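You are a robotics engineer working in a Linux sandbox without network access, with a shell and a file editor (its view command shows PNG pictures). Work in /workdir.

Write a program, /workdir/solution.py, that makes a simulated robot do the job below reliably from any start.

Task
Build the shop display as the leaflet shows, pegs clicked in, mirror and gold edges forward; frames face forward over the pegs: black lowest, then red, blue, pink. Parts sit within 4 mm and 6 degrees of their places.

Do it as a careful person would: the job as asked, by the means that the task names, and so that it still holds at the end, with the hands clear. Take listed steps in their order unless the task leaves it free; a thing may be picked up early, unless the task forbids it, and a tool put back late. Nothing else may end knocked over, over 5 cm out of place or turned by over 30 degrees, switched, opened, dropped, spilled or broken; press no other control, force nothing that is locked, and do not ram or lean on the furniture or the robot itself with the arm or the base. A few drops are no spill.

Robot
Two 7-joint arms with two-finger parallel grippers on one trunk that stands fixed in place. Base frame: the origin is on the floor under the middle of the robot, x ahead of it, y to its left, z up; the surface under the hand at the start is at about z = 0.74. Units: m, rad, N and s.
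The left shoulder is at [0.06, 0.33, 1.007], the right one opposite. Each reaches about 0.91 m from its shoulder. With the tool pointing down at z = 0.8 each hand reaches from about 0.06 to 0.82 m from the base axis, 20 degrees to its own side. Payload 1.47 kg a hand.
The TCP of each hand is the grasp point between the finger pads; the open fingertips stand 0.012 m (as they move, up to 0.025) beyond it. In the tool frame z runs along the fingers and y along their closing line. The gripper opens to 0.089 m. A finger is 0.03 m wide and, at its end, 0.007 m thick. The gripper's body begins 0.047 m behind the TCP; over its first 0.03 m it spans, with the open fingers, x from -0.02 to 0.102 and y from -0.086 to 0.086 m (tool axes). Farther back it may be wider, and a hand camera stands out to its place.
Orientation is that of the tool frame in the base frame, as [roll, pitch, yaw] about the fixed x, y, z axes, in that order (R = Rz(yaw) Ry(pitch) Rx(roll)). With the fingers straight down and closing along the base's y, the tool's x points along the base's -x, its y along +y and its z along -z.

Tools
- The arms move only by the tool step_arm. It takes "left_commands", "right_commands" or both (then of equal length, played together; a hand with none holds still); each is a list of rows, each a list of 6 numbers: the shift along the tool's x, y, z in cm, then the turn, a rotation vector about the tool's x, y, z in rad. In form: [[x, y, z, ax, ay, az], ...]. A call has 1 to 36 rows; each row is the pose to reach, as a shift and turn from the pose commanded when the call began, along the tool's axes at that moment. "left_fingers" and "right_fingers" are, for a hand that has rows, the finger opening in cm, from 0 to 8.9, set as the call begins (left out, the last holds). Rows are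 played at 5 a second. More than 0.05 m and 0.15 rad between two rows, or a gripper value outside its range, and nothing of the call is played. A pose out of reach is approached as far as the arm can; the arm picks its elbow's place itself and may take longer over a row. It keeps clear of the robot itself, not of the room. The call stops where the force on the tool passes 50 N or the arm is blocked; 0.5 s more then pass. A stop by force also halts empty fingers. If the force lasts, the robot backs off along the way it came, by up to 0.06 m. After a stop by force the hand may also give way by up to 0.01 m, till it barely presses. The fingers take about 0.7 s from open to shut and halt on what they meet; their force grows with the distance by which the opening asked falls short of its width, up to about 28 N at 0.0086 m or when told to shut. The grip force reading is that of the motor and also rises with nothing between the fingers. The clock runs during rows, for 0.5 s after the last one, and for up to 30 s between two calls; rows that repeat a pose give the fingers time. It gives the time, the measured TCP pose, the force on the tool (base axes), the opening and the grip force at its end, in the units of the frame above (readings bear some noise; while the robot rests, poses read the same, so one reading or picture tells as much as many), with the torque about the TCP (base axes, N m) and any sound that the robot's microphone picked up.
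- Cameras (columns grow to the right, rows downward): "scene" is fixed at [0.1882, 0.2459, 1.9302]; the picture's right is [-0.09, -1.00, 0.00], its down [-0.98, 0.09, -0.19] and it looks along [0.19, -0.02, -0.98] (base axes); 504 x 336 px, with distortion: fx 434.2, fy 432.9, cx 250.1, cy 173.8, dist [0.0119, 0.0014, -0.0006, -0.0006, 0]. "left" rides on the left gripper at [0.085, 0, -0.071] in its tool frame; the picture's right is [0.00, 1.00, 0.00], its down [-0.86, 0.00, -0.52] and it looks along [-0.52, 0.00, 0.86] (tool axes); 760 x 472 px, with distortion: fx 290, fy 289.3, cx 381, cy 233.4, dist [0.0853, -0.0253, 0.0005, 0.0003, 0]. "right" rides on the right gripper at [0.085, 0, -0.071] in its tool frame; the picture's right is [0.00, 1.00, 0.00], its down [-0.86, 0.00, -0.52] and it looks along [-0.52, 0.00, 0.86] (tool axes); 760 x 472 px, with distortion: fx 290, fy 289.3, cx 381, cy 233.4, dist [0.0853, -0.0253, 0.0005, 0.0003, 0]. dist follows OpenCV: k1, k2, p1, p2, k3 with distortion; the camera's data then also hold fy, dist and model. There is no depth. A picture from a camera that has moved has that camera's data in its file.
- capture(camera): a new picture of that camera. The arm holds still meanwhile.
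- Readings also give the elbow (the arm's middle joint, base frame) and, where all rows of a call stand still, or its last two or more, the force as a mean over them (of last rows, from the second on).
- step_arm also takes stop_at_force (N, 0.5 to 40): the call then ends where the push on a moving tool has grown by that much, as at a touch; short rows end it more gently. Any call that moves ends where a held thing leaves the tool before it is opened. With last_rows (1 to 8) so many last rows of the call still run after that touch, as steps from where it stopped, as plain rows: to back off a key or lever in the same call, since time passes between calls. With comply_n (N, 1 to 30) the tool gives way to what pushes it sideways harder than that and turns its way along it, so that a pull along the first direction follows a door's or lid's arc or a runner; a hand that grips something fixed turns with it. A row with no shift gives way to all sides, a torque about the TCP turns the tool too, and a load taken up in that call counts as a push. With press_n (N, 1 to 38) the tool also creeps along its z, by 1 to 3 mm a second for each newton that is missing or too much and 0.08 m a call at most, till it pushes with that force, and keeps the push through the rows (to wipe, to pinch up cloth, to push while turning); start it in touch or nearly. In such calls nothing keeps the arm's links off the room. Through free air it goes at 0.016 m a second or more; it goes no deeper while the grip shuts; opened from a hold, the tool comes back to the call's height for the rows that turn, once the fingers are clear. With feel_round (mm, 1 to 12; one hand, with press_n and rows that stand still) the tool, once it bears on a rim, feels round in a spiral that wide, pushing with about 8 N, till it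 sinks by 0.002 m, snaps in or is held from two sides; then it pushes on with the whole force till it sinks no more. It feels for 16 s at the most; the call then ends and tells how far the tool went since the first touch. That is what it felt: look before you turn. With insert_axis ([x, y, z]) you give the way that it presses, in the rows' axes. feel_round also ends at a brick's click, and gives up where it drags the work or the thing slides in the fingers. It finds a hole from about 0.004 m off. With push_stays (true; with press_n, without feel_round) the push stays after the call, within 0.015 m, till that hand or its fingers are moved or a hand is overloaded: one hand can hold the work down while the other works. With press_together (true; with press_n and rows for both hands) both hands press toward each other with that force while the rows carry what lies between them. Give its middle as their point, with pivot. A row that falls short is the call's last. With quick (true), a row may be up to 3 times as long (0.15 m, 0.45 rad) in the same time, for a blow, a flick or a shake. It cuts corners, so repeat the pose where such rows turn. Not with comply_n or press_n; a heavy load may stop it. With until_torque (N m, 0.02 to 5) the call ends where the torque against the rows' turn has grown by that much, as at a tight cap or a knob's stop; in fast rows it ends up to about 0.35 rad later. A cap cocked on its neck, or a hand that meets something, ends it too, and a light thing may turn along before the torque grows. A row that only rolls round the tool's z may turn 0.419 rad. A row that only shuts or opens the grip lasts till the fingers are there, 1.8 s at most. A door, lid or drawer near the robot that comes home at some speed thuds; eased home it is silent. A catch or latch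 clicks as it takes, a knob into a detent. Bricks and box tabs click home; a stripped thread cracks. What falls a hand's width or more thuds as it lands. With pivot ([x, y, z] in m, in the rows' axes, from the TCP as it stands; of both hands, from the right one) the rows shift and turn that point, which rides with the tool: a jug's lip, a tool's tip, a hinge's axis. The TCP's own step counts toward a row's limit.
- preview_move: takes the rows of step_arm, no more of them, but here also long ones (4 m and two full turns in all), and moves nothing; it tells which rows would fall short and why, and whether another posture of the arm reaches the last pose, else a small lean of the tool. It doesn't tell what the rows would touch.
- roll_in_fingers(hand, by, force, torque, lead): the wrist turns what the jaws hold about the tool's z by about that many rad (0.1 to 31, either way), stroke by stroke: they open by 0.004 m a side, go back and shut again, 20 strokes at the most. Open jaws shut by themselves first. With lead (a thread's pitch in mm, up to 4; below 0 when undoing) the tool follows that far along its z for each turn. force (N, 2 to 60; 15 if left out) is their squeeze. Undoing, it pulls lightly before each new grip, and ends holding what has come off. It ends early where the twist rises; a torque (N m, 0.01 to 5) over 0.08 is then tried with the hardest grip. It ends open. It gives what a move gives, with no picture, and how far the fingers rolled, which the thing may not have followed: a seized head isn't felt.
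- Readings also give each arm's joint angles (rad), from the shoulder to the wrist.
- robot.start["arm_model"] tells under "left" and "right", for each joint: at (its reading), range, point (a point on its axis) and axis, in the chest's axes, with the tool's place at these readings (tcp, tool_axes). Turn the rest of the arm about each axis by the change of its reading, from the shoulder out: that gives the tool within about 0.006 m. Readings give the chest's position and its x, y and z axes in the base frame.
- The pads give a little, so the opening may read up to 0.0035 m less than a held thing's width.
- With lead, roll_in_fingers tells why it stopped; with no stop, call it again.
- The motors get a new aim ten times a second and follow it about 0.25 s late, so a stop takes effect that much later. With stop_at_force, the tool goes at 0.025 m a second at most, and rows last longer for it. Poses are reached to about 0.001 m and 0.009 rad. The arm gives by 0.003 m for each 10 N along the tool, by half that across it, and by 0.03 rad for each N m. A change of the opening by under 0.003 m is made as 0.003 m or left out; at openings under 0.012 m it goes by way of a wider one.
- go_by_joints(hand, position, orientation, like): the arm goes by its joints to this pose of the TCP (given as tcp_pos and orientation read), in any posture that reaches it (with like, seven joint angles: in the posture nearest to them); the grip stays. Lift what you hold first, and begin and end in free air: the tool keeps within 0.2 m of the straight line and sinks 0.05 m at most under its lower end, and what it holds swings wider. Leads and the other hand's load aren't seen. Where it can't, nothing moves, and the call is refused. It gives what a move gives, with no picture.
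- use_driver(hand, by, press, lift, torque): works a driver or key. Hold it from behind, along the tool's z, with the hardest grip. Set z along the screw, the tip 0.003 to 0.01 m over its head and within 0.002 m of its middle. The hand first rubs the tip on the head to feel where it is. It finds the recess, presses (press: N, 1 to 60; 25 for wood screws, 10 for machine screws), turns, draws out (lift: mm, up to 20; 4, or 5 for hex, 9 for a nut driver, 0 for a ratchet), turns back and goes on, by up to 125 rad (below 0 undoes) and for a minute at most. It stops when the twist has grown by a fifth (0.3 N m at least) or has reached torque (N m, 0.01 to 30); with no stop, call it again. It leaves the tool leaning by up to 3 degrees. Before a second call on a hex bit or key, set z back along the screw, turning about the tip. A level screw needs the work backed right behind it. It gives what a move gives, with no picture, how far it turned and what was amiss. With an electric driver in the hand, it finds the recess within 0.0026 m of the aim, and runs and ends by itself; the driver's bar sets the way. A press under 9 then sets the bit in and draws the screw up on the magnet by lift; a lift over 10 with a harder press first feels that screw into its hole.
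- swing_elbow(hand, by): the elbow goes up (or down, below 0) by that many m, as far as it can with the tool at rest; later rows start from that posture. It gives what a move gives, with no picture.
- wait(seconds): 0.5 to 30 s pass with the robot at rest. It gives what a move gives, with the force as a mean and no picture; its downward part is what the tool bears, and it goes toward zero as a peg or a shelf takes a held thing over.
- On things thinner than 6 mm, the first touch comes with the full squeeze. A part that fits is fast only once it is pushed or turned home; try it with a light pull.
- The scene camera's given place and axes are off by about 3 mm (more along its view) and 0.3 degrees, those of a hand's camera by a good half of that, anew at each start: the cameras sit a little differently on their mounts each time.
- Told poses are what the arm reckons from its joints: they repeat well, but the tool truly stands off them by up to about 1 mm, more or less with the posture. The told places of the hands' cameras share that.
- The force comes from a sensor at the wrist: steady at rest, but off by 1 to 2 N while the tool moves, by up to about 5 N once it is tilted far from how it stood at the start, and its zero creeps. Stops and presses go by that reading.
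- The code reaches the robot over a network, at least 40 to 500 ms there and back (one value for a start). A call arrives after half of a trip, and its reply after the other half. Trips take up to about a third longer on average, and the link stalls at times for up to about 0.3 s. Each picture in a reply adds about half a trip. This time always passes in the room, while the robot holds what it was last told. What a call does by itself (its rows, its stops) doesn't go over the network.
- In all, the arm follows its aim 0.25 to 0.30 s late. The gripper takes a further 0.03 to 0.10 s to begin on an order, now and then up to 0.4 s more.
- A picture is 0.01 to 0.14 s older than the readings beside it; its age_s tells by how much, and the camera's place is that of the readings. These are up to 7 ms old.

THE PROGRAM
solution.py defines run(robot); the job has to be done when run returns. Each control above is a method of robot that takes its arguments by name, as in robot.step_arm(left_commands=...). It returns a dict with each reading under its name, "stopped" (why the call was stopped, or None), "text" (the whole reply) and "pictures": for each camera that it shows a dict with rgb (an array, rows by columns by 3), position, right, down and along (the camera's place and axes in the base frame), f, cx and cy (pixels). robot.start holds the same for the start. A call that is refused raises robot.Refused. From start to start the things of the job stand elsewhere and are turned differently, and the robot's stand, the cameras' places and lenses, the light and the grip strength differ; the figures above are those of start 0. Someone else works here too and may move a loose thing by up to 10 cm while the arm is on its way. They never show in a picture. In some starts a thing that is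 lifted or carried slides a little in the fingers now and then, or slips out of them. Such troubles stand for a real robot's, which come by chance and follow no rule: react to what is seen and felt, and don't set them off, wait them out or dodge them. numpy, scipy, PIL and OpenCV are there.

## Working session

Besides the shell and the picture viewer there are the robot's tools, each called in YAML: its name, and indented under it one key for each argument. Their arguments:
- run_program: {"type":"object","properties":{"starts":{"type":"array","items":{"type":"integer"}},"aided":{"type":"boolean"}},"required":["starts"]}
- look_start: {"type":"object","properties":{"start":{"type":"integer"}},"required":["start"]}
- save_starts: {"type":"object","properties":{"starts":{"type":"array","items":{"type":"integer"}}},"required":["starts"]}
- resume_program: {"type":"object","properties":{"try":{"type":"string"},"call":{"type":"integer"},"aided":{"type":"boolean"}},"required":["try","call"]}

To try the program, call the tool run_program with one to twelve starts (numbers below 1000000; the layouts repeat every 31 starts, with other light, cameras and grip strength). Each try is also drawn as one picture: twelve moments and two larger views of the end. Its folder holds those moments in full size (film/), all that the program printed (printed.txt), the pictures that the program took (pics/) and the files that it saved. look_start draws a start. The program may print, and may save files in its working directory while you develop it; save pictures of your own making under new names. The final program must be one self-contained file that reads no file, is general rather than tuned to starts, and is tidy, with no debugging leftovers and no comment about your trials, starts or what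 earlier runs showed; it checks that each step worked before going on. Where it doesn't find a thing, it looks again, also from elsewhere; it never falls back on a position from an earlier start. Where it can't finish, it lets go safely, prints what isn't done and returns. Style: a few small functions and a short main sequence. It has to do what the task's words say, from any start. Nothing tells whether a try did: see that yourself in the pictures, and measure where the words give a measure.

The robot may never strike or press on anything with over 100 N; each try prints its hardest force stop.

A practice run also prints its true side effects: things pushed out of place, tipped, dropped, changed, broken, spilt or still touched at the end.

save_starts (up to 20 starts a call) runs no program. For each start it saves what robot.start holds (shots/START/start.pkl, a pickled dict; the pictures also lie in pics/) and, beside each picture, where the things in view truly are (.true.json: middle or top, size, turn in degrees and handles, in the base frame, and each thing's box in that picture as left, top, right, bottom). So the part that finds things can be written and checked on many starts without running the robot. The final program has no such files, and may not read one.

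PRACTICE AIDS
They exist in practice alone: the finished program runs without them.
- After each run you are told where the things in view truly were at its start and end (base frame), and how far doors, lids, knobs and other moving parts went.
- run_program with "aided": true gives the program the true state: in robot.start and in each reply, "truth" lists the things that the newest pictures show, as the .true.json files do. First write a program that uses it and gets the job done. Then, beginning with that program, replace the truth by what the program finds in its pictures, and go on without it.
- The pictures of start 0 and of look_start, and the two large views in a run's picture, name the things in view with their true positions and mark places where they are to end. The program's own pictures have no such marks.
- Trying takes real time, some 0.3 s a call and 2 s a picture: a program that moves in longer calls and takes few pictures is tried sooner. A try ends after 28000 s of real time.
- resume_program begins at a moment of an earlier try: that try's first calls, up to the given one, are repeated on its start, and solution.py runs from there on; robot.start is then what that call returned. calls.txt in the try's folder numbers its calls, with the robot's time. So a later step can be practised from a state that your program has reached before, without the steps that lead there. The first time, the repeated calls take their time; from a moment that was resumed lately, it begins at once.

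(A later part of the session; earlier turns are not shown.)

```bash
cd /workdir; cat dev/t5.py
```

```text
LOG = open('log.txt', 'w')
def log(*a): print(*a, file=LOG, flush=True)
np.set_printoptions(precision=4, suppress=True, linewidth=160)
def tipz(w):
    s = (w / 2 - 0.009) / 0.055
    return -0.03 + 0.055 * math.sqrt(1 - s * s)
def jump(A, p, R):
    c = Chain(A.bot.robot.start, A.side)
    q, e = c.solve(np.array([p], float), np.array([R]), [Q0])
    r = A.bot.call('go_by_joints', hand=A.side, position=list(map(float, p)), orientation=list(map(float, Rot.from_matrix(R).as_euler('xyz'))), like=list(map(float, q[0])))
    log('jump', A.side, np.round(q[0], 2), e, notes(r))
def mv(A, p, R=None, tag='', **kw):
    r = A.move(p, R, **kw)
    log(tag, A.side, f"t={r['clock']:.1f}", 'err', np.round((A.p - p) * 1000, 1), 'F', A.force, 'M', r[A.side + '_moment'], 'w', A.width, 'q', np.round(A.q, 2), r['stopped'], notes(r))
    return r
def grip(A, w, n=3):
    r = A.grip(w, n); log('grip', A.side, w, A.width, r[A.side + '_gripper_force'], A.force, notes(r))
def look(A, name=None):
    r = A.bot.call('capture', camera=A.side)
    log('look', A.side, A.p, [(t['centre'], t['yaw'], t['tilt']) for t in r['truth'] if name and name in t['name']])
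    return r
def find(b, name): return [t for t in b.T if name in t['name']]
def axes(t):
    a = math.radians(t['yaw']); return np.array(t['centre']), np.array([math.cos(a), math.sin(a), 0]), np.array([-math.sin(a), math.cos(a), 0])
UP = np.array([0, 0, 1.0])
def tool(z, y, cam):
    R = frame(z, y)
    return R if R[:, 0] @ cam > 0 else R @ rz(math.pi)
def survey(b):
    for x, yl, yr in [(0.30, 0.22, -0.32), (0.30, 0.58, -0.02), (0.56, 0.55, -0.02), (0.56, 0.2, -0.32)]:
        Rl, Rr = rz(0.2) @ DOWN, rz(-0.1) @ DOWN
        a, c = b.left.rows([x, yl, 1.1], Rl), b.right.rows([x, yr, 1.1], Rr)
        n = max(len(a), len(c)); a += [a[-1]] * (n - len(a)); c += [c[-1]] * (n - len(c))
        r = b.call('step_arm', left_commands=a, right_commands=c); log('survey', b.left.q, b.right.q, notes(r))
        look(b.left); look(b.right)
    a, c = b.left.rows([0.35, 0.5, 1.12], Rl), b.right.rows([0.35, -0.4, 1.12], Rr)
    n = max(len(a), len(c)); a += [a[-1]] * (n - len(a)); c += [c[-1]] * (n - len(c))
    b.call('step_arm', left_commands=a, right_commands=c)
def over(A, p, R, fingers=None):
    s = np.array([0.06, 0.33 if A.side == 'left' else -0.33]); d = p[:2] - s
    jump(A, [*(s + d * min(1, 0.58 / np.linalg.norm(d))), 1.05], R)
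def pick(A, tip, R, w, opening, name, back=0.05):
    p = tip - R[:, 2] * tipz(w)
    over(A, p, R); mv(A, p - R[:, 2] * (back + 0.06), R, fingers=opening); look(A, name)
    mv(A, p - R[:, 2] * back, R); look(A, name); mv(A, p, R, 'at', step=0.015); grip(A, 0.0); look(A, name)
    return p
def hook(b, A, tip, pull, tilt, dist, name, w=0.07):
    R = tool(-pull * math.sin(tilt) - UP * math.cos(tilt), np.cross(UP, pull), pull)
    p = tip - R[:, 2] * tipz(w)
    over(A, p, R); mv(A, p + UP * 0.06 + pull * 0.02, R, fingers=w); look(A, name); mv(A, p, R, 'hook', step=0.02)
    for k in range(1, 4): mv(A, p + pull * dist * k / 3, R, 'pull', step=0.006)
    look(A, name); mv(A, A.p + UP * 0.06 - pull * 0.005, R); look(A, name)
def plinth_drag(b):
    c, a, n = axes(find(b, 'plinth')[0])
    hook(b, b.left, c + n * 0.145 + UP * 0.003, -n, math.radians(28), 0.085, 'plinth')
def shelf_drag(b):
    S = sorted(find(b, 'shelf'), key=lambda t: t['centre'][0]); c, a, n = axes(S[-1])
    hook(b, b.left, c + n * 0.038 + UP * 0.0, -n, math.radians(42), 0.045, 'shelf', 0.04)
def lean(b, A, t, name, tilt, w, h):
    c, a, n = axes(t); s = np.array([0.06, 0.33 if A.side == 'left' else -0.33, 0.76])
    if n @ (c - s) < 0: n = -n
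    z = n * math.sin(tilt) - UP * math.cos(tilt); R = tool(z, np.cross(a, z), np.cross(UP, n))
    c[2] = h
    p = pick(A, c, R, w, 0.04, name)
    mv(A, p + UP * 0.03 - n * 0.03, R); look(A, name)
    Rv = Rot.from_rotvec(np.cross(z, -UP) / math.sin(tilt) * tilt).as_matrix() @ R
    q = np.array([0.42, 0.0, 1.0]); mv(A, p + UP * 0.2 - n * 0.2, R); mv(A, q, Rv); look(A, name)
    O = b.left if A is b.right else b.right
    jump(O, *cam_pose(q - UP * 0.03, 0.25, 1.1, -1.3 if O is b.left else 1.3)); look(O, name)
def frames(b):
    t = min(find(b, 'frame'), key=lambda t: abs(t['centre'][0] - 0.52)); A = b.right
    for u, tilt, h in [(0, 0, 0.765), (0.035, 0, 0.765), (-0.035, 0, 0.765), (0.04, 0.8, 0.768)]:
        c, a, n = axes(t); c = c + a * u; c[2] = h
        R = tool(-UP * math.cos(tilt) - a * math.sin(tilt), n, -a if not tilt else UP)
        p = pick(A, c, R, 0.016, 0.05, 'frame', 0.04)
        mv(A, p + UP * 0.04, R); look(A, 'frame'); mv(A, p + UP * 0.001, R, step=0.015); grip(A, 0.04); mv(A, p + UP * 0.07, R)
        t = min((x for x in look(A, 'frame')['truth'] if 'frame' in x['name']), key=lambda x: np.linalg.norm(np.array(x['centre']) - t['centre']))
        mv(A, [*p[:2], 1.02], R)
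def peg(b):
    L, A = b.left, b.right
    t = min(find(b, 'peg'), key=lambda t: t['centre'][1]); c, a, n = axes(t)
    R = tool(-UP, n, a); over(A, c, R); mv(A, c + UP * 0.07 + a * 0.03, R, fingers=0.03)
    pic = look(A, 'peg')['pictures']['right']
    c[2] = 0.742
    p = pick(A, c - a * 0.0155, R, 0.013, 0.03, 'peg', 0.03); mv(A, [*p[:2], 1.05], R); look(A, 'peg')
    m = np.array([0.42, 0.0, 1.05]); RR = tool([0, 1, -1], [1, 0, 0], UP); RL = tool([0, -1, -1], [1, 0, 0], -UP)
    jump(A, m - RR[:, 2] * (tipz(0.013) - 0.0045) - RR[:, 0] * 0.015, RR); mv(A, m - RR[:, 2] * (tipz(0.013) - 0.0045) - RR[:, 0] * 0.015, RR); look(A, 'peg')
    jump(L, m - RL[:, 2] * 0.09, RL); mv(L, m - RL[:, 2] * 0.05, RL, fingers=0.025); look(L, 'peg')
    mv(L, m - RL[:, 2] * (tipz(0.013) + 0.002), RL, 'take', step=0.008); look(L, 'peg'); look(A, 'peg'); grip(L, 0); log(A.force); grip(A, 0.03)
    mv(L, m - RL[:, 2] * 0.06, RL); look(L, 'peg'); look(A, 'peg')
    s = sorted(find(b, 'shelf'), key=lambda t: t['centre'][0])[1]; c, a, n = axes(s); h = c - n * 0.011; h[2] = 0.757
    R = rz(0.8) @ DOWN; over(L, h, R); mv(L, h + UP * 0.06, R); mv(L, h + UP * (tipz(0.013) + 0.018), R); look(L, 'peg')
    r = L.step([[0.0] * 6] * 10, press_n=30, feel_round=4); log('feel', L.p - h, L.force, notes(r)); look(L, 'peg')
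    grip(L, 0.025); mv(L, h + UP * 0.05, R, fingers=None); grip(L, 0); look(L, 'peg')
    mv(L, h + UP * 0.03, R, 'press', step=0.002, stop_at_force=35); mv(L, h + UP * 0.07, R); look(L, 'peg')
def insert(A, p, R, name, h=0.02, opening=0.02):
    over(A, p, R); mv(A, p + UP * (h + 0.07), R); look(A, name); mv(A, p + UP * h, R); mv(A, p + UP * h, R); look(A, name)
    mv(A, p - UP * 0.004, R, 'insert', step=0.002, stop_at_force=8)
    if A.p[2] > p[2] + 0.003:
        r = A.step([[0.0] * 6] * 5, press_n=12, feel_round=4); log('feel', A.p - p, A.force, notes(r))
    look(A, name); grip(A, opening); mv(A, p + UP * 0.08, R); look(A, name); mv(A, p * [1, 1, 0] + UP * 1.04, R)
def build(b):
    L = b.left; c0, ay, ax = axes(find(b, 'plinth')[0])
    for t, s in zip(sorted(find(b, 'side'), key=lambda t: t['centre'][1]), (1, -1)):
        c, a, n = axes(t); R = tool(-UP, n, -a)
        p = pick(L, c + a * 0.018 + UP * 0.0, R, 0.005, 0.02, 'side'); mv(L, [*p[:2], 1.04], R)
        insert(L, c0 + ax * 0.028 + ay * s * 0.078 + UP * (p[2] - 0.75 + 0.002), tool(-UP, ay, -ax), 'side')
    for k, t in enumerate(sorted(find(b, 'shelf'), key=lambda t: t['centre'][0])[:2]):
        c, a, n = axes(t); R = tool(-UP, n, a)
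        p = pick(L, c - UP * 0.008, R, 0.048, 0.064, 'shelf', 0.03); mv(L, [*p[:2], 1.04], R)
        insert(L, c0 + ax * (-0.076 + 0.05 * k) + UP * (p[2] - 0.75 - 0.752 + 0.780 + 0.028 * k), tool(-UP, ax, ay), 'shelf', 0.012, 0.06)
def signs(b):
    L = b.left; c0, ay, ax = axes(find(b, 'plinth')[0])
    c, a, n = axes(find(b, 'mirror')[0]); R = tool(-UP, n, -a)
    p = pick(L, c + UP * 0.03, R, 0.004, 0.02, 'mirror'); mv(L, p + UP * 0.05, R); look(L, 'mirror'); insert(L, p, R, 'mirror')
    h, a, n = axes(find(b, 'header')[0]); R = tool(-UP, n, -a)
    A = b.right; mv(L, [0.3, 0.5, 1.1])
    h[2] = 0.779
    p = pick(A, h, R, 0.012, 0.024, 'header'); mv(A, [*p[:2], 1.04], R)
def plate(b):
    A = b.left; c0, ay, ax = axes(find(b, 'plinth')[0])
    c, a, n = axes(find(b, 'plate')[0]); R = tool(-UP, n, a)
    p = pick(A, c + UP * 0.002, R, 0.004, 0.02, 'plate'); mv(A, [*p[:2], 1.04], R)
    insert(A, c0 - ax * 0.116 + UP * (p[2] - 0.75), tool(-UP, ax, ay), 'plate')
    h, a, n = axes(find(b, 'header')[0]); R = tool(-UP, n, -a); h[2] -= 0.002
    p = pick(A, h, R, 0.012, 0.03, 'header'); mv(A, [*p[:2], 1.04], R)
    c, a, n = axes(find(b, 'mirror')[0])
    insert(A, np.array([c[0], c[1], p[2] - 0.74 + 0.844]), tool(-UP, n, -a), 'header', 0.018, 0.03)
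def closeups(b):
    for t in find(b, 'peg') + find(b, 'header') + find(b, 'frame')[:3]:
        c = np.array(t['centre']); A = b.right if np.hypot(c[0] - 0.06, c[1] + 0.33) < 0.72 else b.left
        R = rz(0.2 if A is b.left else -0.2) @ DOWN; p = np.array([min(c[0] + 0.02, 0.66), c[1], 0.93])
        mv(A, [*A.p[:2], 1.0], R); mv(A, [*p[:2], 1.0], R); mv(A, p, R); look(A)
        mv(A, [0.35, 0.4 if A is b.left else -0.35, 1.05], R)
def run(robot):
    b = Bot(robot); b.T = robot.start['truth']; s = int(os.getcwd().split('start')[-1]) % 31
    survey(b)
    far = lambda: max(find(b, 'frame'), key=lambda t: t['centre'][0])
    {1: plinth_drag, 6: frames, 9: peg, 11: peg, 2: build, 25: build, 17: plate, 15: shelf_drag,
     10: lambda b: lean(b, b.right, find(b, 'header')[0], 'header', math.radians(50), 0.012, 0.765),
     3: lambda b: lean(b, b.right, far(), 'frame', math.radians(40), 0.016, 0.765),
     27: lambda b: lean(b, b.right, find(b, 'header')[0], 'header', math.radians(28), 0.012, 0.76)}.get(s, closeups)(b)
```

```bash
cd /workdir; for s in 9 11; do echo "=== $s"; grep -v "^survey" runs/009_start$s/log.txt | cut -c1-420 | tail -n +9; done
```

```text
=== 9
jump right [ 1.66  0.05 -0.63  1.75  0.03  1.35  2.68] [0.] []
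 right t=29.0 err [ 1.5 -0.8 -0. ] F [ 0.7  0.8 -0.8] M [-0.11, 0.11, -0.01] w 0.0301 q [ 1.34  0.23 -0.33  2.25  0.12  0.68  2.58] None []
look right [0.3069 0.0643 0.816 ] [([0.308, 0.095, 0.746], -95.0, 90), ([0.338, 0.15, 0.746], -23.0, 90)]
jump right [ 1.63  0.11 -0.61  1.69  0.06  1.36  2.67] [0.] []
 right t=33.8 err [ 0.1 -0.7 -0.4] F [-0.1  0.3  0. ] M [-0.06, -0.03, 0.0] w 0.0301 q [ 1.54  0.29 -0.51  2.05  0.18  0.84  2.59] None []
look right [0.3095 0.1097 0.8565] [([0.308, 0.095, 0.746], -95.0, 90), ([0.338, 0.15, 0.746], -23.0, 90)]
 right t=35.9 err [-0.1 -0.2  0.3] F [-0.5  0.   0.5] M [0.01, -0.08, 0.0] w 0.0301 q [ 1.49  0.41 -0.45  2.08  0.27  0.71  2.52] None []
look right [0.3093 0.1102 0.7972] [([0.308, 0.095, 0.746], -95.0, 90), ([0.338, 0.15, 0.746], -23.0, 90)]
at right t=38.2 err [ 0.5 -0.  -0. ] F [0.3 0.2 0.1] M [-0.03, 0.02, -0.01] w 0.0301 q [ 1.47  0.48 -0.42  2.09  0.32  0.64  2.5 ] None []
grip right 0.0 0.0131 27.8 [ 0.   0.2 -0.1] []
look right [0.3088 0.1111 0.7669] [([0.307, 0.095, 0.747], 178.0, 90), ([0.338, 0.15, 0.746], -23.0, 90)]
 right t=43.4 err [-0.9 -1.2  0.3] F [ 0.2 -0.4 -0.1] M [0.07, 0.02, 0.0] w 0.0131 q [ 1.51  0.09 -0.48  1.7   0.04  1.35  2.68] None []
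look right [0.3085 0.1092 1.0503] [([0.308, 0.093, 1.03], -170.0, 90), ([0.338, 0.15, 0.746], -23.0, 90)]
jump right [ 1.27 -0.4  -0.72  2.32  0.58  0.78 -1.39] [0.] []
 right t=51.4 err [ 0.4 -0.   0.8] F [ 0.8  1.1 -0.1] M [-0.11, 0.07, 0.06] w 0.0131 q [ 1.24 -0.4  -0.7   2.32  0.6   0.78 -1.4 ] None []
look right [ 0.4204 -0.0251  1.0546] [([0.419, 0.001, 1.051], -89.0, 45), ([0.338, 0.15, 0.746], -23.0, 90)]
jump left [ 1.37 -0.61 -0.82  2.24  0.28  0.91  1.99] [0.] []
 left t=60.2 err [ 0.3  0.  -0.1] F [ 0.1  0.9 -0.5] M [-0.15, 0.05, 0.01] w 0.0248 q [ 1.36 -0.5  -0.8   2.28  0.41  0.82  1.89] None []
look left [0.4203 0.0354 1.0853] [([0.419, 0.001, 1.051], -89.0, 45), ([0.338, 0.15, 0.746], -23.0, 90)]
take left t=62.5 err [-0.4  0.   0.4] F [ 0.1  0.5 -0.4] M [-0.09, 0.04, 0.03] w 0.0248 q [ 1.4  -0.46 -0.82  2.29  0.46  0.77  1.86] None []
look left [0.4196 0.0191 1.0695] [([0.419, 0.001, 1.051], -89.0, 45), ([0.338, 0.15, 0.746], -23.0, 90)]
look right [ 0.4194 -0.0253  1.0536] [([0.419, 0.001, 1.051], -89.0, 45), ([0.338, 0.15, 0.746], -23.0, 90)]
grip left 0 0.0131 27.6 [ 0.1  0.5 -0.3] []
[ 0.1  0.6 -0.3]
grip right 0.03 0.0295 0.1 [0.4 0.6 0. ] []
 left t=69.0 err [-0.3 -0.8 -0. ] F [-0.1  0.4 -0.2] M [-0.08, 0.04, 0.03] w 0.0131 q [ 1.36 -0.52 -0.8   2.26  0.38  0.85  1.93] None []
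look left [0.4197 0.0416 1.0924] [([0.42, 0.024, 1.074], -88.0, 44), ([0.338, 0.15, 0.746], -23.0, 90)]
look right [ 0.4194 -0.0254  1.0537] [([0.42, 0.024, 1.074], -88.0, 44), ([0.338, 0.15, 0.746], -23.0, 90)]
jump left [ 0.53 -0.23 -1.01  1.92 -0.2   1.35 -2.76] [0.] []
 left t=79.1 err [-0.8 -0.  -0.7] F [ 0.   0.2 -0.4] M [-0.02, -0.01, 0.01] w 0.0131 q [ 0.02  0.2  -0.61  2.31  0.2   0.67 -3.06] None []
 left t=80.3 err [ 0.3 -0.   0.3] F [ 0.1 -0.1  0. ] M [0.02, 0.0, 0.01] w 0.0131 q [-0.08  0.23 -0.49  2.33  0.18  0.62 -3.06] None []
look left [0.4333 0.576  0.8002] [([0.432, 0.575, 0.775], 47.0, 3), ([0.338, 0.15, 0.746], -23.0, 90)]
feel [ 0.0011 -0.0001  0.0324] [-1.   0.5  8. ] ['the left tool went since the first touch: [0.0001, -0.0001, -0.0002]']
look left [0.4341 0.5759 0.7894] [([0.434, 0.575, 0.764], 47.0, 0), ([0.338, 0.15, 0.746], -23.0, 90)]
grip left 0.025 0.0245 0.1 [ 0.2 -0.3  0.2] []
 left t=103.4 err [-1.1 -1.5 -4.4] F [-0.2 -0.1  0.2] M [0.01, -0.03, 0.01] w 0.0245 q [-0.18  0.21 -0.4   2.33  0.14  0.62 -3.03] None []
grip left 0 0.0 23.1 [ 0.  -0.2  0.3] []
look left [0.4321 0.5746 0.8027] [([0.434, 0.575, 0.764], 47.0, 0), ([0.338, 0.15, 0.746], -23.0, 90)]
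press left t=108.6 err [ 2.5  0.9 11.2] F [-4.4 -3.3 20.9] M [-0.09, 0.1, 0.0] w 0.0 q [-0.19  0.23 -0.39  2.32  0.16  0.61 -3.05] None []
 left t=109.9 err [ -2.6  -1.  -10.6] F [ 0.2 -0.2  0.3] M [0.03, 0.03, 0.01] w 0.0 q [-0.17  0.18 -0.41  2.32  0.1   0.67 -2.99] None []
look left [0.4304 0.575  0.8164] [([0.435, 0.576, 0.764], 46.0, 0), ([0.338, 0.15, 0.746], -23.0, 90)]
=== 11
jump right [ 0.7   0.34 -0.53  1.41  0.17  1.43 -0.44] [0.] []
 right t=22.0 err [ 0.  -0.4 -0.3] F [0.1 0.3 0.2] M [-0.03, -0.01, 0.02] w 0.03 q [ 0.64  0.62 -0.41  1.68  0.3   0.9  -0.51] None []
look right [ 0.6266 -0.1572  0.8157] [([0.485, -0.126, 0.746], 82.0, 90), ([0.602, -0.174, 0.746], 35.0, 90)]
jump right [ 0.74  0.28 -0.56  1.49  0.15  1.41 -0.44] [0.] []
 right t=26.0 err [ 0.8 -0.4  0.3] F [-0.1 -0.3 -0.1] M [0.05, -0.03, 0.03] w 0.03 q [ 0.66  0.42 -0.44  1.86  0.22  0.92 -0.48] None []
look right [ 0.5901 -0.1833  0.8572] [([0.485, -0.126, 0.746], 82.0, 90), ([0.602, -0.174, 0.746], 35.0, 90)]
 right t=28.0 err [-0.3  0.7  0.7] F [0.  0.1 0. ] M [-0.01, -0.02, 0.0] w 0.03 q [ 0.65  0.52 -0.42  1.9   0.3   0.77 -0.55] None []
look right [ 0.589  -0.1822  0.7976] [([0.485, -0.126, 0.746], 82.0, 90), ([0.602, -0.174, 0.746], 35.0, 90)]
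at right t=29.4 err [-0.  -0.8 -0.5] F [-0.1  0.1  0.9] M [0.02, -0.02, 0.01] w 0.03 q [ 0.64  0.58 -0.39  1.91  0.32  0.71 -0.56] None []
grip right 0.0 0.0129 27.3 [ 0.3 -0.1  0.5] []
look right [ 0.5893 -0.1838  0.7665] [([0.485, -0.126, 0.746], 82.0, 90), ([0.602, -0.175, 0.747], 125.0, 90)]
 right t=33.6 err [1.2 0.2 0. ] F [ 0.1  0.2 -0.2] M [-0.02, -0.01, 0.02] w 0.0129 q [ 0.69  0.29 -0.51  1.48  0.14  1.42 -0.43] None []
look right [ 0.5905 -0.1827  1.05  ] [([0.485, -0.126, 0.746], 82.0, 90), ([0.604, -0.173, 1.03], 99.0, 90)]
jump right [ 1.27 -0.4  -0.73  2.32  0.58  0.78 -1.39] [0.] []
 right t=36.7 err [ 0.3 -0.7 -0.1] F [-0.1  0.1 -0.2] M [0.02, -0.04, 0.02] w 0.0129 q [ 1.26 -0.39 -0.72  2.31  0.6   0.79 -1.41] None []
look right [ 0.4203 -0.0258  1.0537] [([0.485, -0.126, 0.746], 82.0, 90), ([0.42, -0.001, 1.051], -91.0, 45)]
jump left [ 1.37 -0.61 -0.83  2.24  0.28  0.91  1.99] [0.] []
 left t=44.6 err [-0.3  0.4 -0.5] F [ 0.5  0.6 -0.1] M [-0.06, 0.04, -0.06] w 0.0249 q [ 1.36 -0.5  -0.79  2.28  0.4   0.83  1.9 ] None []
look left [0.4197 0.0358 1.0849] [([0.485, -0.126, 0.746], 82.0, 90), ([0.421, -0.001, 1.051], -91.0, 45)]
take left t=46.1 err [-0.8 -0.3  0.3] F [ 0.6  0.4 -0.3] M [-0.07, 0.07, -0.07] w 0.0249 q [ 1.4  -0.46 -0.82  2.29  0.47  0.77  1.87] None []
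look left [0.4192 0.0188 1.0694] [([0.485, -0.126, 0.746], 82.0, 90), ([0.421, -0.001, 1.051], -91.0, 45)]
look right [ 0.4205 -0.0258  1.0539] [([0.485, -0.126, 0.746], 82.0, 90), ([0.421, -0.001, 1.051], -91.0, 45)]
grip left 0 0.0129 27.8 [ 1.9  0.3 -0.5] []
[-1.7  0.6  0.1]
grip right 0.03 0.03 0.1 [-0.1  0.6 -0.4] []
 left t=50.1 err [ 0.1  0.4 -0.5] F [ 0.1  0.3 -0.9] M [-0.11, 0.02, -0.03] w 0.0129 q [ 1.36 -0.53 -0.8   2.27  0.38  0.84  1.92] None []
look left [0.4201 0.0428 1.0919] [([0.485, -0.126, 0.746], 82.0, 90), ([0.421, 0.023, 1.075], -91.0, 45)]
look right [ 0.4202 -0.0258  1.054 ] [([0.485, -0.126, 0.746], 82.0, 90), ([0.42, 0.023, 1.075], -91.0, 45)]
jump left [ 0.57 -0.26 -0.88  1.96 -0.2   1.35 -2.59] [0.] []
 left t=58.3 err [ 0.2 -0.1  0. ] F [-0.2  0.2  0.2] M [-0.02, -0.03, -0.01] w 0.0129 q [ 0.48  0.21 -0.9   2.36  0.27  0.67 -2.96] None []
 left t=59.2 err [ 0.1 -0.8 -0. ] F [-0.3 -0.3 -0.3] M [0.03, -0.03, -0.01] w 0.0129 q [ 0.44  0.26 -0.85  2.37  0.34  0.63 -3.01] None []
look left [0.4562 0.5069 0.7999] [([0.485, -0.126, 0.746], 82.0, 90), ([0.457, 0.507, 0.773], 45.0, 0)]
feel [ 0.0009 -0.0007  0.0337] [-0.1  1.1  7.7] ['the left tool went since the first touch: [0.0, -0.0004, 0.0]']
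look left [0.457  0.507  0.7907] [([0.485, -0.126, 0.746], 82.0, 90), ([0.458, 0.507, 0.764], 44.0, 0)]
grip left 0.025 0.0243 0.0 [-0.5  0.2  0. ] []
 left t=79.9 err [-2.7 -1.2 -4.3] F [-0.2  0.1 -0.3] M [0.0, -0.02, 0.0] w 0.0243 q [ 0.4   0.23 -0.81  2.37  0.29  0.63 -2.96] None []
grip left 0 0.0 22.7 [-0.1 -0.1 -0.1] []
look left [0.4536 0.5067 0.8028] [([0.485, -0.126, 0.746], 82.0, 90), ([0.458, 0.508, 0.764], 44.0, 0)]
press left t=83.9 err [ 2.5  0.4 10.9] F [-6.  -2.8 22.7] M [-0.02, 0.07, -0.01] w 0.0 q [ 0.37  0.26 -0.78  2.36  0.33  0.62 -3.  ] None []
 left t=84.8 err [ -2.9  -1.  -10.9] F [-0.1  0.1 -0.2] M [-0.01, -0.02, -0.01] w 0.0 q [ 0.41  0.18 -0.83  2.37  0.22  0.66 -2.92] None []
look left [0.4532 0.5067 0.8161] [([0.485, -0.126, 0.746], 82.0, 90), ([0.46, 0.509, 0.764], 42.0, 0)]
```

```bash
cd /workdir; for s in 2 25; do echo "=== $s"; grep -v "^survey" runs/009_start$s/log.txt | tail -n +9 | sed -e 's/ q \[[^]]*\]//' -e 's/ M \[[^]]*\]//' | cut -c1-330 | grep -v "^jump"; done
```

```text
=== 2
 left t=19.6 err [0.7 0.9 0.3] F [-0.4  0.7 -0.6] w 0.0196 None []
look left [0.4677 0.3905 0.9539] [([0.448, 0.437, 0.819], 2.0, 0), ([0.449, 0.389, 0.819], 2.0, 0)]
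 left t=20.8 err [-0.5 -0.4 -1. ] F [-0.4 -0.3 -0.6] w 0.0196 None []
look left [0.4665 0.3892 0.8926] [([0.448, 0.437, 0.819], 2.0, 0), ([0.449, 0.389, 0.819], 2.0, 0)]
at left t=22.2 err [ 0.7 -1.   0.3] F [-1.1 -0.1 -0.5] w 0.0196 None []
grip left 0.0 0.0052 26.7 [-0.9  0.5 -0.6] []
look left [0.4676 0.389  0.8437] [([0.448, 0.437, 0.819], 2.0, 0), ([0.449, 0.388, 0.819], 2.0, 0)]
 left t=25.3 err [-0.3  1.1 -0.1] F [-0.3  0.1 -2.1] w 0.0052 None []
 left t=27.7 err [0.7 2.2 0.4] F [-0.4  0.7 -1.3] w 0.0052 None []
look left [0.4917 0.1742 0.936 ] [([0.448, 0.436, 0.819], 2.0, 0), ([0.473, 0.174, 0.911], 0.0, 0)]
 left t=28.8 err [-0.6 -0.4  0.2] F [-0.5 -0.1 -1.3] w 0.0052 None []
 left t=29.6 err [-0.  -0.5 -0.6] F [-0.6 -0.2 -1.6] w 0.0052 None []
look left [0.491  0.1715 0.865 ] [([0.448, 0.436, 0.819], 2.0, 0), ([0.473, 0.171, 0.84], 0.0, 0)]
insert left t=31.6 err [-0.3  0.3 15.4] F [-0.6 -0.1 -1.2] w 0.0052 stopped in row 7 (left hand): the force on the tool changed by as much as was asked; the commanded pose now lies on the row's line, as far along as the tool got ["stopped in row 7 (left hand): the force on the tool changed by as much as was asked; the commanded 
feel [-0.0084  0.0003  0.0025] [-0.6  0.2  2.4] ['the left tool went since the first touch: [-0.0082, 0.0002, -0.0001]', 'stopped in row 5 (left hand): it sank and bears again, or is held from two sides; the commanded pose is now the measured one']
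look left [0.4826 0.1723 0.8481] [([0.448, 0.436, 0.819], 2.0, 0), ([0.467, 0.172, 0.823], -2.0, 1)]
grip left 0.02 0.02 0.1 [ 0.2  0.  -0.3] []
 left t=48.2 err [ 0.4 -0.8 -1.2] F [-0.5 -0.1 -0.6] w 0.02 None []
look left [0.4914 0.1712 0.9244] [([0.448, 0.436, 0.819], 2.0, 0), ([0.467, 0.171, 0.823], -2.0, 0)]
 left t=49.7 err [-0.4  0.9  0.5] F [-0.1 -0.3 -0.5] w 0.02 None []
 left t=58.1 err [-0.9  1.   0.1] F [-0.3  0.1 -0.3] w 0.02 None []
look left [0.4651 0.4386 0.9537] [([0.448, 0.436, 0.819], 2.0, 0), ([0.467, 0.171, 0.823], -2.0, 0)]
 left t=59.4 err [ 0.7 -0.2 -0.2] F [ 0.  -0.3 -0.4] w 0.02 None []
look left [0.4667 0.4374 0.8934] [([0.448, 0.436, 0.819], 2.0, 0), ([0.467, 0.171, 0.823], -2.0, 0)]
at left t=61.6 err [-0.1  0.4  0.8] F [-0.3 -0.3 -0.6] w 0.02 None []
grip left 0.0 0.0048 27.0 [ 0.  -0.5 -0.5] []
look left [0.4659 0.4379 0.8445] [([0.448, 0.437, 0.819], 2.0, 1), ([0.467, 0.171, 0.823], -2.0, 0)]
 left t=64.9 err [ 0.1 -0.7 -0.3] F [-1.   0.8 -1.4] w 0.0048 None []
 left t=73.7 err [-0.1  0.4  0.8] F [-0.3  0.3 -1.3] w 0.0048 None []
look left [0.4909 0.3284 0.9364] [([0.472, 0.328, 0.911], 0.0, 0), ([0.467, 0.171, 0.823], -2.0, 0)]
 left t=74.9 err [ 0.4 -0.7 -0.4] F [-0.3 -0.3 -1.2] w 0.0048 None []
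 left t=75.6 err [0.3 0.7 0.2] F [-0.4  0.3 -1.4] w 0.0048 None []
look left [0.4913 0.3287 0.8658] [([0.473, 0.328, 0.841], 0.0, 0), ([0.467, 0.171, 0.823], -2.0, 0)]
insert left t=77.5 err [ 0.2  0.6 18.2] F [-1.3 -0.1  0.2] w 0.0048 stopped in row 6 (left hand): the force on the tool changed by as much as was asked; the commanded pose now lies on the row's line, as far along as the tool got ["stopped in row 6 (left hand): the force on the tool changed by as much as was asked; the commanded 
feel [-0.0015 -0.0032  0.0017] [ 0.  -0.5  0.2] ['the left tool went since the first touch: [-0.0018, -0.0038, -0.0123]', 'stopped in row 5 (left hand): it sank and bears again, or is held from two sides; the commanded pose is now the measured one']
look left [0.4895 0.3248 0.8473] [([0.471, 0.325, 0.823], -2.0, 1), ([0.467, 0.171, 0.823], -2.0, 0)]
grip left 0.02 0.02 0.0 [-0.5 -0.2 -0.3] []
 left t=89.0 err [ 0.4 -0.6 -0. ] F [-0.5  0.  -0.8] w 0.02 None []
look left [0.4914 0.3274 0.9256] [([0.471, 0.327, 0.823], -2.0, 0), ([0.467, 0.171, 0.823], -2.0, 0)]
 left t=90.2 err [-0.  -0.3  0.2] F [-0.8 -0.2 -0.5] w 0.02 None []
 left t=93.9 err [-0.9  0.  -0.3] F [-0.4  0.2 -0.5] w 0.064 None []
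look left [0.4051 0.585  0.8586] [([0.406, 0.585, 0.754], -96.0, 0), ([0.483, 0.577, 0.754], -96.0, 0), ([0.561, 0.569, 0.754], -96.0, 0), ([0.638, 0.561, 0.754], -96.0, 0)]
 left t=95.0 err [ 0.3 -0.3  1. ] F [-0.1  0.  -0.1] w 0.064 None []
look left [0.4063 0.5847 0.7999] [([0.406, 0.585, 0.754], -96.0, 0), ([0.483, 0.577, 0.754], -96.0, 0), ([0.561, 0.569, 0.754], -96.0, 0), ([0.638, 0.561, 0.754], -96.0, 0)]
at left t=96.3 err [ 0.5  0.  -0.7] F [ 0.   0.3 -0.2] w 0.064 None []
grip left 0.0 0.0481 27.9 [ 0.3  0.1 -0.1] []
look left [0.4063 0.5849 0.7683] [([0.407, 0.585, 0.754], -96.0, 0), ([0.483, 0.577, 0.754], -96.0, 0), ([0.561, 0.569, 0.754], -96.0, 0), ([0.638, 0.561, 0.754], -96.0, 0)]
 left t=99.8 err [ 1.   0.1 -0.4] F [-0.3 -0.4 -1. ] w 0.0481 None []
 left t=103.3 err [0.6 1.  0.8] F [-0.3 -0.1 -0.8] w 0.0481 None []
look left [0.3876 0.251  0.8797] [([0.388, 0.251, 0.866], -90.0, 0), ([0.483, 0.577, 0.754], -96.0, 0), ([0.561, 0.569, 0.754], -96.0, 0), ([0.638, 0.561, 0.754], -96.0, 0)]
 left t=104.4 err [ 4.  -1.3  7.4] F [-1.4  1.1 15. ] w 0.0474 None []
 left t=105.2 err [-4.   1.7 -8.3] F [-0.3 -0.6 -1. ] w 0.0455 None []
look left [0.383  0.2517 0.8006] [([0.383, 0.252, 0.796], -90.0, 23), ([0.483, 0.577, 0.754], -96.0, 0), ([0.561, 0.569, 0.754], -96.0, 0), ([0.638, 0.561, 0.754], -96.0, 0)]
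insert left t=106.7 err [-3.6  0.4  6.1] F [-1.1 -0.3  0.6] w 0.0455 stopped in row 4 (left hand): the force on the tool changed by as much as was asked; the commanded pose now lies on the row's line, as far along as the tool got ["stopped in row 4 (left hand): the force on the tool changed by as much as was asked; the commanded
look left [0.3834 0.2504 0.799 ] [([0.383, 0.251, 0.794], -90.0, 23), ([0.483, 0.577, 0.754], -96.0, 0), ([0.561, 0.569, 0.754], -96.0, 0), ([0.638, 0.561, 0.754], -96.0, 0)]
grip left 0.06 0.0596 0.0 [-0.5 -0.5 -0.5] []
 left t=109.3 err [-0.3 -0.5 -0. ] F [ 0.  -0.3 -0.7] w 0.0596 None []
look left [0.3867 0.2495 0.8769] [([0.382, 0.252, 0.784], -91.0, 0), ([0.483, 0.577, 0.754], -96.0, 0), ([0.561, 0.569, 0.754], -96.0, 0), ([0.638, 0.561, 0.754], -96.0, 0)]
 left t=111.0 err [-1.2  0.3 -0.1] F [-0.8  0.  -0.4] w 0.0596 None []
 left t=115.4 err [-1.1  0.3 -0.1] F [-0.4  0.3 -0.2] w 0.0636 None []
look left [0.4819 0.5773 0.8588] [([0.382, 0.252, 0.784], -91.0, 0), ([0.483, 0.577, 0.754], -96.0, 0), ([0.561, 0.569, 0.754], -96.0, 0), ([0.638, 0.561, 0.754], -96.0, 0)]
 left t=116.5 err [ 0.4 -1.   0.5] F [-0.4 -0.2 -0.2] w 0.0636 None []
look left [0.4834 0.576  0.7994] [([0.382, 0.252, 0.784], -91.0, 0), ([0.483, 0.577, 0.754], -96.0, 0), ([0.561, 0.569, 0.754], -96.0, 0), ([0.638, 0.561, 0.754], -96.0, 0)]
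at left t=118.5 err [0.1 1.  0.7] F [-0.3 -0.3 -0.6] w 0.0636 None []
grip left 0.0 0.0481 28.5 [-0.1 -0.4 -0.6] []
look left [0.4828 0.5773 0.7697] [([0.382, 0.252, 0.784], -91.0, 0), ([0.483, 0.578, 0.755], -96.0, 0), ([0.561, 0.569, 0.754], -96.0, 0), ([0.638, 0.561, 0.754], -96.0, 0)]
 left t=122.0 err [-0.2  0.7 -1.8] F [-0.2 -0.3 -0.9] w 0.0481 None []
 left t=125.5 err [ 1.3  1.5 -1. ] F [-0.6 -0.2 -1.1] w 0.0481 None []
look left [0.4383 0.2515 0.9059] [([0.382, 0.252, 0.784], -91.0, 0), ([0.438, 0.252, 0.891], -90.0, 0), ([0.561, 0.569, 0.754], -96.0, 0), ([0.638, 0.561, 0.754], -96.0, 0)]
 left t=126.6 err [ 4.4 -2.   9.8] F [-2.1  0.8 16. ] w 0.0477 None []
 left t=127.9 err [-4.8  1.7 -8.8] F [-0.7 -0.1 -0.2] w 0.0448 None []
look left [0.4322 0.2517 0.8281] [([0.382, 0.252, 0.784], -91.0, 0), ([0.432, 0.252, 0.823], -90.0, 26), ([0.561, 0.569, 0.754], -96.0, 0), ([0.638, 0.561, 0.754], -96.0, 0)]
insert left t=129.3 err [-3.9  1.3  7.5] F [-0.8 -0.5 -0.1] w 0.0448 stopped in row 4 (left hand): the force on the tool changed by as much as was asked; the commanded pose now lies on the row's line, as far along as the tool got ["stopped in row 4 (left hand): the force on the tool changed by as much as was asked; the commanded
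feel [-0.0152  0.0011 -0.0011] [-0.5 -0.1 -1.2] ['the left tool went since the first touch: [-0.0114, -0.0001, -0.0044]', 'stopped in row 5 (left hand): it sank and bears again, or is held from two sides; the commanded pose is now the measured one']
look left [0.4218 0.2511 0.8238] [([0.383, 0.252, 0.784], -92.0, 0), ([0.422, 0.251, 0.819], -91.0, 24), ([0.561, 0.569, 0.754], -96.0, 0), ([0.638, 0.561, 0.754], -96.0, 0)]
grip left 0.06 0.0596 0.0 [-0.5  0.1 -0.6] []
 left t=143.0 err [-0.   0.2  0.1] F [ 0.  -0.3 -0.9] w 0.0596 None []
look left [0.437  0.2502 0.905 ] [([0.383, 0.252, 0.784], -92.0, 0), ([0.421, 0.25, 0.815], -91.0, 11), ([0.561, 0.569, 0.754], -96.0, 0), ([0.638, 0.561, 0.754], -96.0, 0)]
 left t=144.4 err [-0.3  0.   0.2] F [-0.1 -0.2 -0.4] w 0.0596 None []
=== 25
 left t=24.5 err [ 1.3 -0.5  1.1] F [-0.1 -0.4  0.1] w 0.02 None []
look left [0.6533 0.4058 0.9547] [([0.631, 0.453, 0.819], 4.0, 0), ([0.634, 0.405, 0.819], 4.0, 0)]
 left t=26.1 err [-1.4 -0.1 -1.6] F [-0.3 -0.2 -0.1] w 0.02 None []
look left [0.6506 0.4062 0.892 ] [([0.631, 0.453, 0.819], 4.0, 0), ([0.634, 0.405, 0.819], 4.0, 0)]
at left t=28.1 err [0.3 0.2 0.6] F [ 0.2  0.  -0.1] w 0.02 None []
grip left 0.0 0.0047 27.5 [-0.6 -0.4  0.1] []
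look left [0.6521 0.4065 0.844 ] [([0.631, 0.453, 0.819], 4.0, 0), ([0.634, 0.406, 0.819], 4.0, 0)]
 left t=32.2 err [0.1 0.1 0.4] F [-0.1 -0.1 -1. ] w 0.0047 None []
 left t=41.4 err [0.4 0.6 0.5] F [-0.1 -0.3 -1.3] w 0.0047 None []
look left [0.5914 0.1726 0.9361] [([0.631, 0.453, 0.819], 4.0, 0), ([0.574, 0.173, 0.911], 0.0, 0)]
 left t=43.0 err [ 0.3 -0.2  1.3] F [-0.3  0.  -0.7] w 0.0047 None []
 left t=43.9 err [ 0.   0.4 -1.5] F [-0.3 -0.2 -1.1] w 0.0047 None []
look left [0.591  0.1724 0.8641] [([0.631, 0.453, 0.819], 4.0, 0), ([0.573, 0.173, 0.839], 0.0, 0)]
insert left t=46.6 err [-1.3 -0.4 15.4] F [-1.3 -0.3 -0.3] w 0.0047 stopped in row 7 (left hand): the force on the tool changed by as much as was asked; the commanded pose now lies on the row's line, as far along as the tool got ["stopped in row 7 (left hand): the force on the tool changed by as much as was asked; the commanded 
feel [-0.0015 -0.0002  0.0023] [-0.8 -0.1  0.6] ['the left tool went since the first touch: [-0.0003, 0.0001, -0.009]', 'stopped in row 5 (left hand): it sank and bears again, or is held from two sides; the commanded pose is now the measured one']
look left [0.5895 0.1718 0.8479] [([0.631, 0.453, 0.819], 4.0, 0), ([0.572, 0.172, 0.823], 0.0, 0)]
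grip left 0.02 0.02 0.0 [-0.3 -0.2  0. ] []
 left t=52.9 err [-0.2  0.  -0.6] F [ 0.   0.  -0.8] w 0.02 None []
look left [0.5908 0.172  0.925 ] [([0.631, 0.453, 0.819], 4.0, 0), ([0.572, 0.172, 0.823], 0.0, 0)]
 left t=54.6 err [0.7 0.2 0. ] F [ 0.1 -0.1 -0.4] w 0.02 None []
 left t=63.6 err [ 0.9 -0.1  1. ] F [-0.3 -0.1  0.5] w 0.02 None []
look left [0.6499 0.4542 0.9546] [([0.631, 0.453, 0.819], 4.0, 0), ([0.572, 0.172, 0.823], 0.0, 0)]
 left t=65.1 err [-1.2 -0.4 -1.5] F [-0.2 -0.5  0. ] w 0.02 None []
look left [0.6478 0.4539 0.8921] [([0.631, 0.453, 0.819], 4.0, 0), ([0.572, 0.172, 0.823], 0.0, 0)]
at left t=67.1 err [ 0.1  0.1 -0. ] F [-0.3 -0.2  0.4] w 0.02 None []
grip left 0.0 0.0047 27.5 [-0.7 -0.8  0.4] []
look left [0.6489 0.4542 0.8436] [([0.631, 0.454, 0.819], 4.0, 0), ([0.572, 0.172, 0.823], 0.0, 0)]
 left t=71.1 err [ 0.1 -0.2  0.1] F [ 0.   0.  -1.6] w 0.0047 None []
 left t=74.2 err [0.7 0.3 0.7] F [-0.3  0.1 -0.7] w 0.0047 None []
look left [0.5917 0.3283 0.9363] [([0.573, 0.329, 0.911], 0.0, 0), ([0.572, 0.172, 0.823], 0.0, 0)]
 left t=75.8 err [-0.1 -0.1 -0.4] F [-0.3 -0.1 -1.4] w 0.0047 None []
 left t=76.8 err [-0.4 -0.2 -0.4] F [-0.3  0.1 -1.1] w 0.0047 None []
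look left [0.5906 0.3278 0.8652] [([0.573, 0.328, 0.84], 0.0, 0), ([0.572, 0.172, 0.823], 0.0, 0)]
insert left t=79.5 err [-1.1 -0.4 15.1] F [-1.  -0.1  0. ] w 0.0047 stopped in row 8 (left hand): the force on the tool changed by as much as was asked; the commanded pose now lies on the row's line, as far along as the tool got ["stopped in row 8 (left hand): the force on the tool changed by as much as was asked; the commanded 
feel [-0.0013 -0.0003  0.002 ] [-0.5 -0.3  0.4] ['the left tool went since the first touch: [-0.0001, -0.0007, -0.0089]', 'stopped in row 5 (left hand): it sank and bears again, or is held from two sides; the commanded pose is now the measured one']
look left [0.5897 0.3277 0.8476] [([0.572, 0.328, 0.823], 0.0, 0), ([0.572, 0.172, 0.823], 0.0, 0)]
grip left 0.02 0.02 0.1 [-0.3 -0.1  0. ] []
 left t=85.7 err [-0.2  0.2 -0.9] F [-0.7 -0.6 -0.7] w 0.02 None []
look left [0.5908 0.3282 0.9247] [([0.572, 0.328, 0.823], 0.0, 0), ([0.572, 0.172, 0.823], 0.0, 0)]
 left t=87.6 err [0.  0.5 1.6] F [-0.3  0.  -0.2] w 0.02 None []
 left t=96.2 err [-0.6  0.8  0.1] F [-0.3 -0.2  0. ] w 0.064 None []
look left [0.3894 0.6108 0.859 ] [([0.39, 0.61, 0.754], -88.0, 0), ([0.468, 0.612, 0.754], -88.0, 0), ([0.546, 0.615, 0.754], -88.0, 0), ([0.624, 0.617, 0.754], -88.0, 0)]
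 left t=98.0 err [ 0.2 -0.1  0.1] F [-0.1  0.1 -0.3] w 0.064 None []
look left [0.3902 0.6099 0.799 ] [([0.39, 0.61, 0.754], -88.0, 0), ([0.468, 0.612, 0.754], -88.0, 0), ([0.546, 0.615, 0.754], -88.0, 0), ([0.624, 0.617, 0.754], -88.0, 0)]
at left t=99.8 err [ 0.5 -0.1 -0.6] F [0.  0.  0.1] w 0.064 None []
grip left 0.0 0.0481 27.7 [-0.2 -0.4  0.3] []
look left [0.3905 0.6098 0.7685] [([0.39, 0.61, 0.755], -88.0, 0), ([0.468, 0.612, 0.754], -88.0, 0), ([0.546, 0.615, 0.754], -88.0, 0), ([0.624, 0.617, 0.754], -88.0, 0)]
 left t=104.0 err [-1.1 -1.2 -0.7] F [ 0.3 -0.1 -1. ] w 0.0481 None []
 left t=108.0 err [ 0.5  1.2 -0. ] F [-0.3  0.1 -0.4] w 0.0481 None []
look left [0.4875 0.2512 0.8789] [([0.488, 0.251, 0.865], -90.0, 0), ([0.468, 0.612, 0.754], -88.0, 0), ([0.546, 0.615, 0.754], -88.0, 0), ([0.624, 0.617, 0.754], -88.0, 0)]
 left t=109.6 err [ 3.6 -0.7  7.2] F [-1.3  0.1 13.5] w 0.0476 None []
 left t=110.6 err [-3.3  0.1 -6.8] F [ 0.1 -0.4 -0.3] w 0.0463 None []
look left [0.4837 0.2501 0.8021] [([0.483, 0.25, 0.796], -90.0, 18), ([0.468, 0.612, 0.754], -88.0, 0), ([0.546, 0.615, 0.754], -88.0, 0), ([0.624, 0.617, 0.754], -88.0, 0)]
insert left t=112.7 err [-1.7 -0.3  5.3] F [-0.6 -0.3  0.4] w 0.0463 stopped in row 5 (left hand): the force on the tool changed by as much as was asked; the commanded pose now lies on the row's line, as far along as the tool got ["stopped in row 5 (left hand): the force on the tool changed by as much as was asked; the commanded
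look left [0.4853 0.2497 0.7982] [([0.485, 0.25, 0.792], -90.0, 19), ([0.468, 0.612, 0.754], -88.0, 0), ([0.546, 0.615, 0.754], -88.0, 0), ([0.624, 0.617, 0.754], -88.0, 0)]
grip left 0.06 0.0595 0.0 [-0.2  0.  -0.1] []
 left t=115.9 err [-1.4  1.  -1. ] F [-0.4 -0.3 -0.4] w 0.0595 None []
look left [0.4856 0.251  0.8759] [([0.486, 0.25, 0.784], -90.0, 0), ([0.468, 0.612, 0.754], -88.0, 0), ([0.546, 0.615, 0.754], -88.0, 0), ([0.624, 0.617, 0.754], -88.0, 0)]
 left t=118.2 err [0.4 0.1 0.6] F [ 0.2 -0.3 -0.7] w 0.0595 None []
 left t=122.8 err [ 1.4  0.2 -0.3] F [-0.1 -0.1  0.5] w 0.0637 None []
look left [0.4694 0.6122 0.8586] [([0.486, 0.25, 0.784], -90.0, 0), ([0.468, 0.612, 0.754], -88.0, 0), ([0.546, 0.615, 0.754], -88.0, 0), ([0.624, 0.617, 0.754], -88.0, 0)]
 left t=124.4 err [-0.9  0.6 -0.4] F [-0.1  0.1  0.3] w 0.0637 None []
look left [0.4671 0.6126 0.7985] [([0.486, 0.25, 0.784], -90.0, 0), ([0.468, 0.612, 0.754], -88.0, 0), ([0.546, 0.615, 0.754], -88.0, 0), ([0.624, 0.617, 0.754], -88.0, 0)]
at left t=126.8 err [-0.3 -0.3  0.6] F [-0.2 -0.1  0. ] w 0.0637 None []
grip left 0.0 0.0481 27.6 [ 0.  -0.3  0. ] []
look left [0.468  0.6121 0.7698] [([0.486, 0.25, 0.784], -90.0, 0), ([0.468, 0.612, 0.755], -88.0, 0), ([0.546, 0.615, 0.754], -88.0, 0), ([0.624, 0.617, 0.754], -88.0, 0)]
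 left t=131.2 err [-1.9 -0.1 -0.5] F [ 0.1 -0.2 -0.6] w 0.0481 None []
 left t=136.3 err [ 0.3 -1.5  0.6] F [ 0.   0.  -0.4] w 0.0481 None []
look left [0.5373 0.2485 0.9075] [([0.486, 0.25, 0.784], -90.0, 0), ([0.537, 0.248, 0.893], -90.0, 1), ([0.546, 0.615, 0.754], -88.0, 0), ([0.624, 0.617, 0.754], -88.0, 0)]
 left t=137.9 err [4.  0.  8.7] F [-0.9 -0.1 12.6] w 0.0476 None []
 left t=139.6 err [-4.1  0.6 -8.6] F [ 0.1 -0.1 -0.5] w 0.0463 None []
look left [0.5329 0.2506 0.8283] [([0.486, 0.25, 0.784], -90.0, 0), ([0.533, 0.25, 0.822], -90.0, 19), ([0.546, 0.615, 0.754], -88.0, 0), ([0.624, 0.617, 0.754], -88.0, 0)]
insert left t=141.8 err [-1.5 -0.1  6.2] F [-0.6  0.   0.4] w 0.0463 stopped in row 5 (left hand): the force on the tool changed by as much as was asked; the commanded pose now lies on the row's line, as far along as the tool got ["stopped in row 5 (left hand): the force on the tool changed by as much as was asked; the commanded
look left [0.5355 0.2499 0.8271] [([0.486, 0.25, 0.784], -90.0, 0), ([0.536, 0.25, 0.82], -90.0, 19), ([0.546, 0.615, 0.754], -88.0, 0), ([0.624, 0.617, 0.754], -88.0, 0)]
grip left 0.06 0.0595 0.1 [-0.1  0.  -0.1] []
 left t=145.8 err [-0.9  0.4 -0.6] F [ 0.   0.  -0.3] w 0.0595 None []
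look left [0.5361 0.2504 0.9043] [([0.486, 0.25, 0.784], -90.0, 0), ([0.536, 0.25, 0.812], -90.0, 0), ([0.546, 0.615, 0.754], -88.0, 0), ([0.624, 0.617, 0.754], -88.0, 0)]
 left t=148.6 err [ 0.2 -0.4  0.4] F [-0.2 -0.4 -0.4] w 0.0595 None []
```

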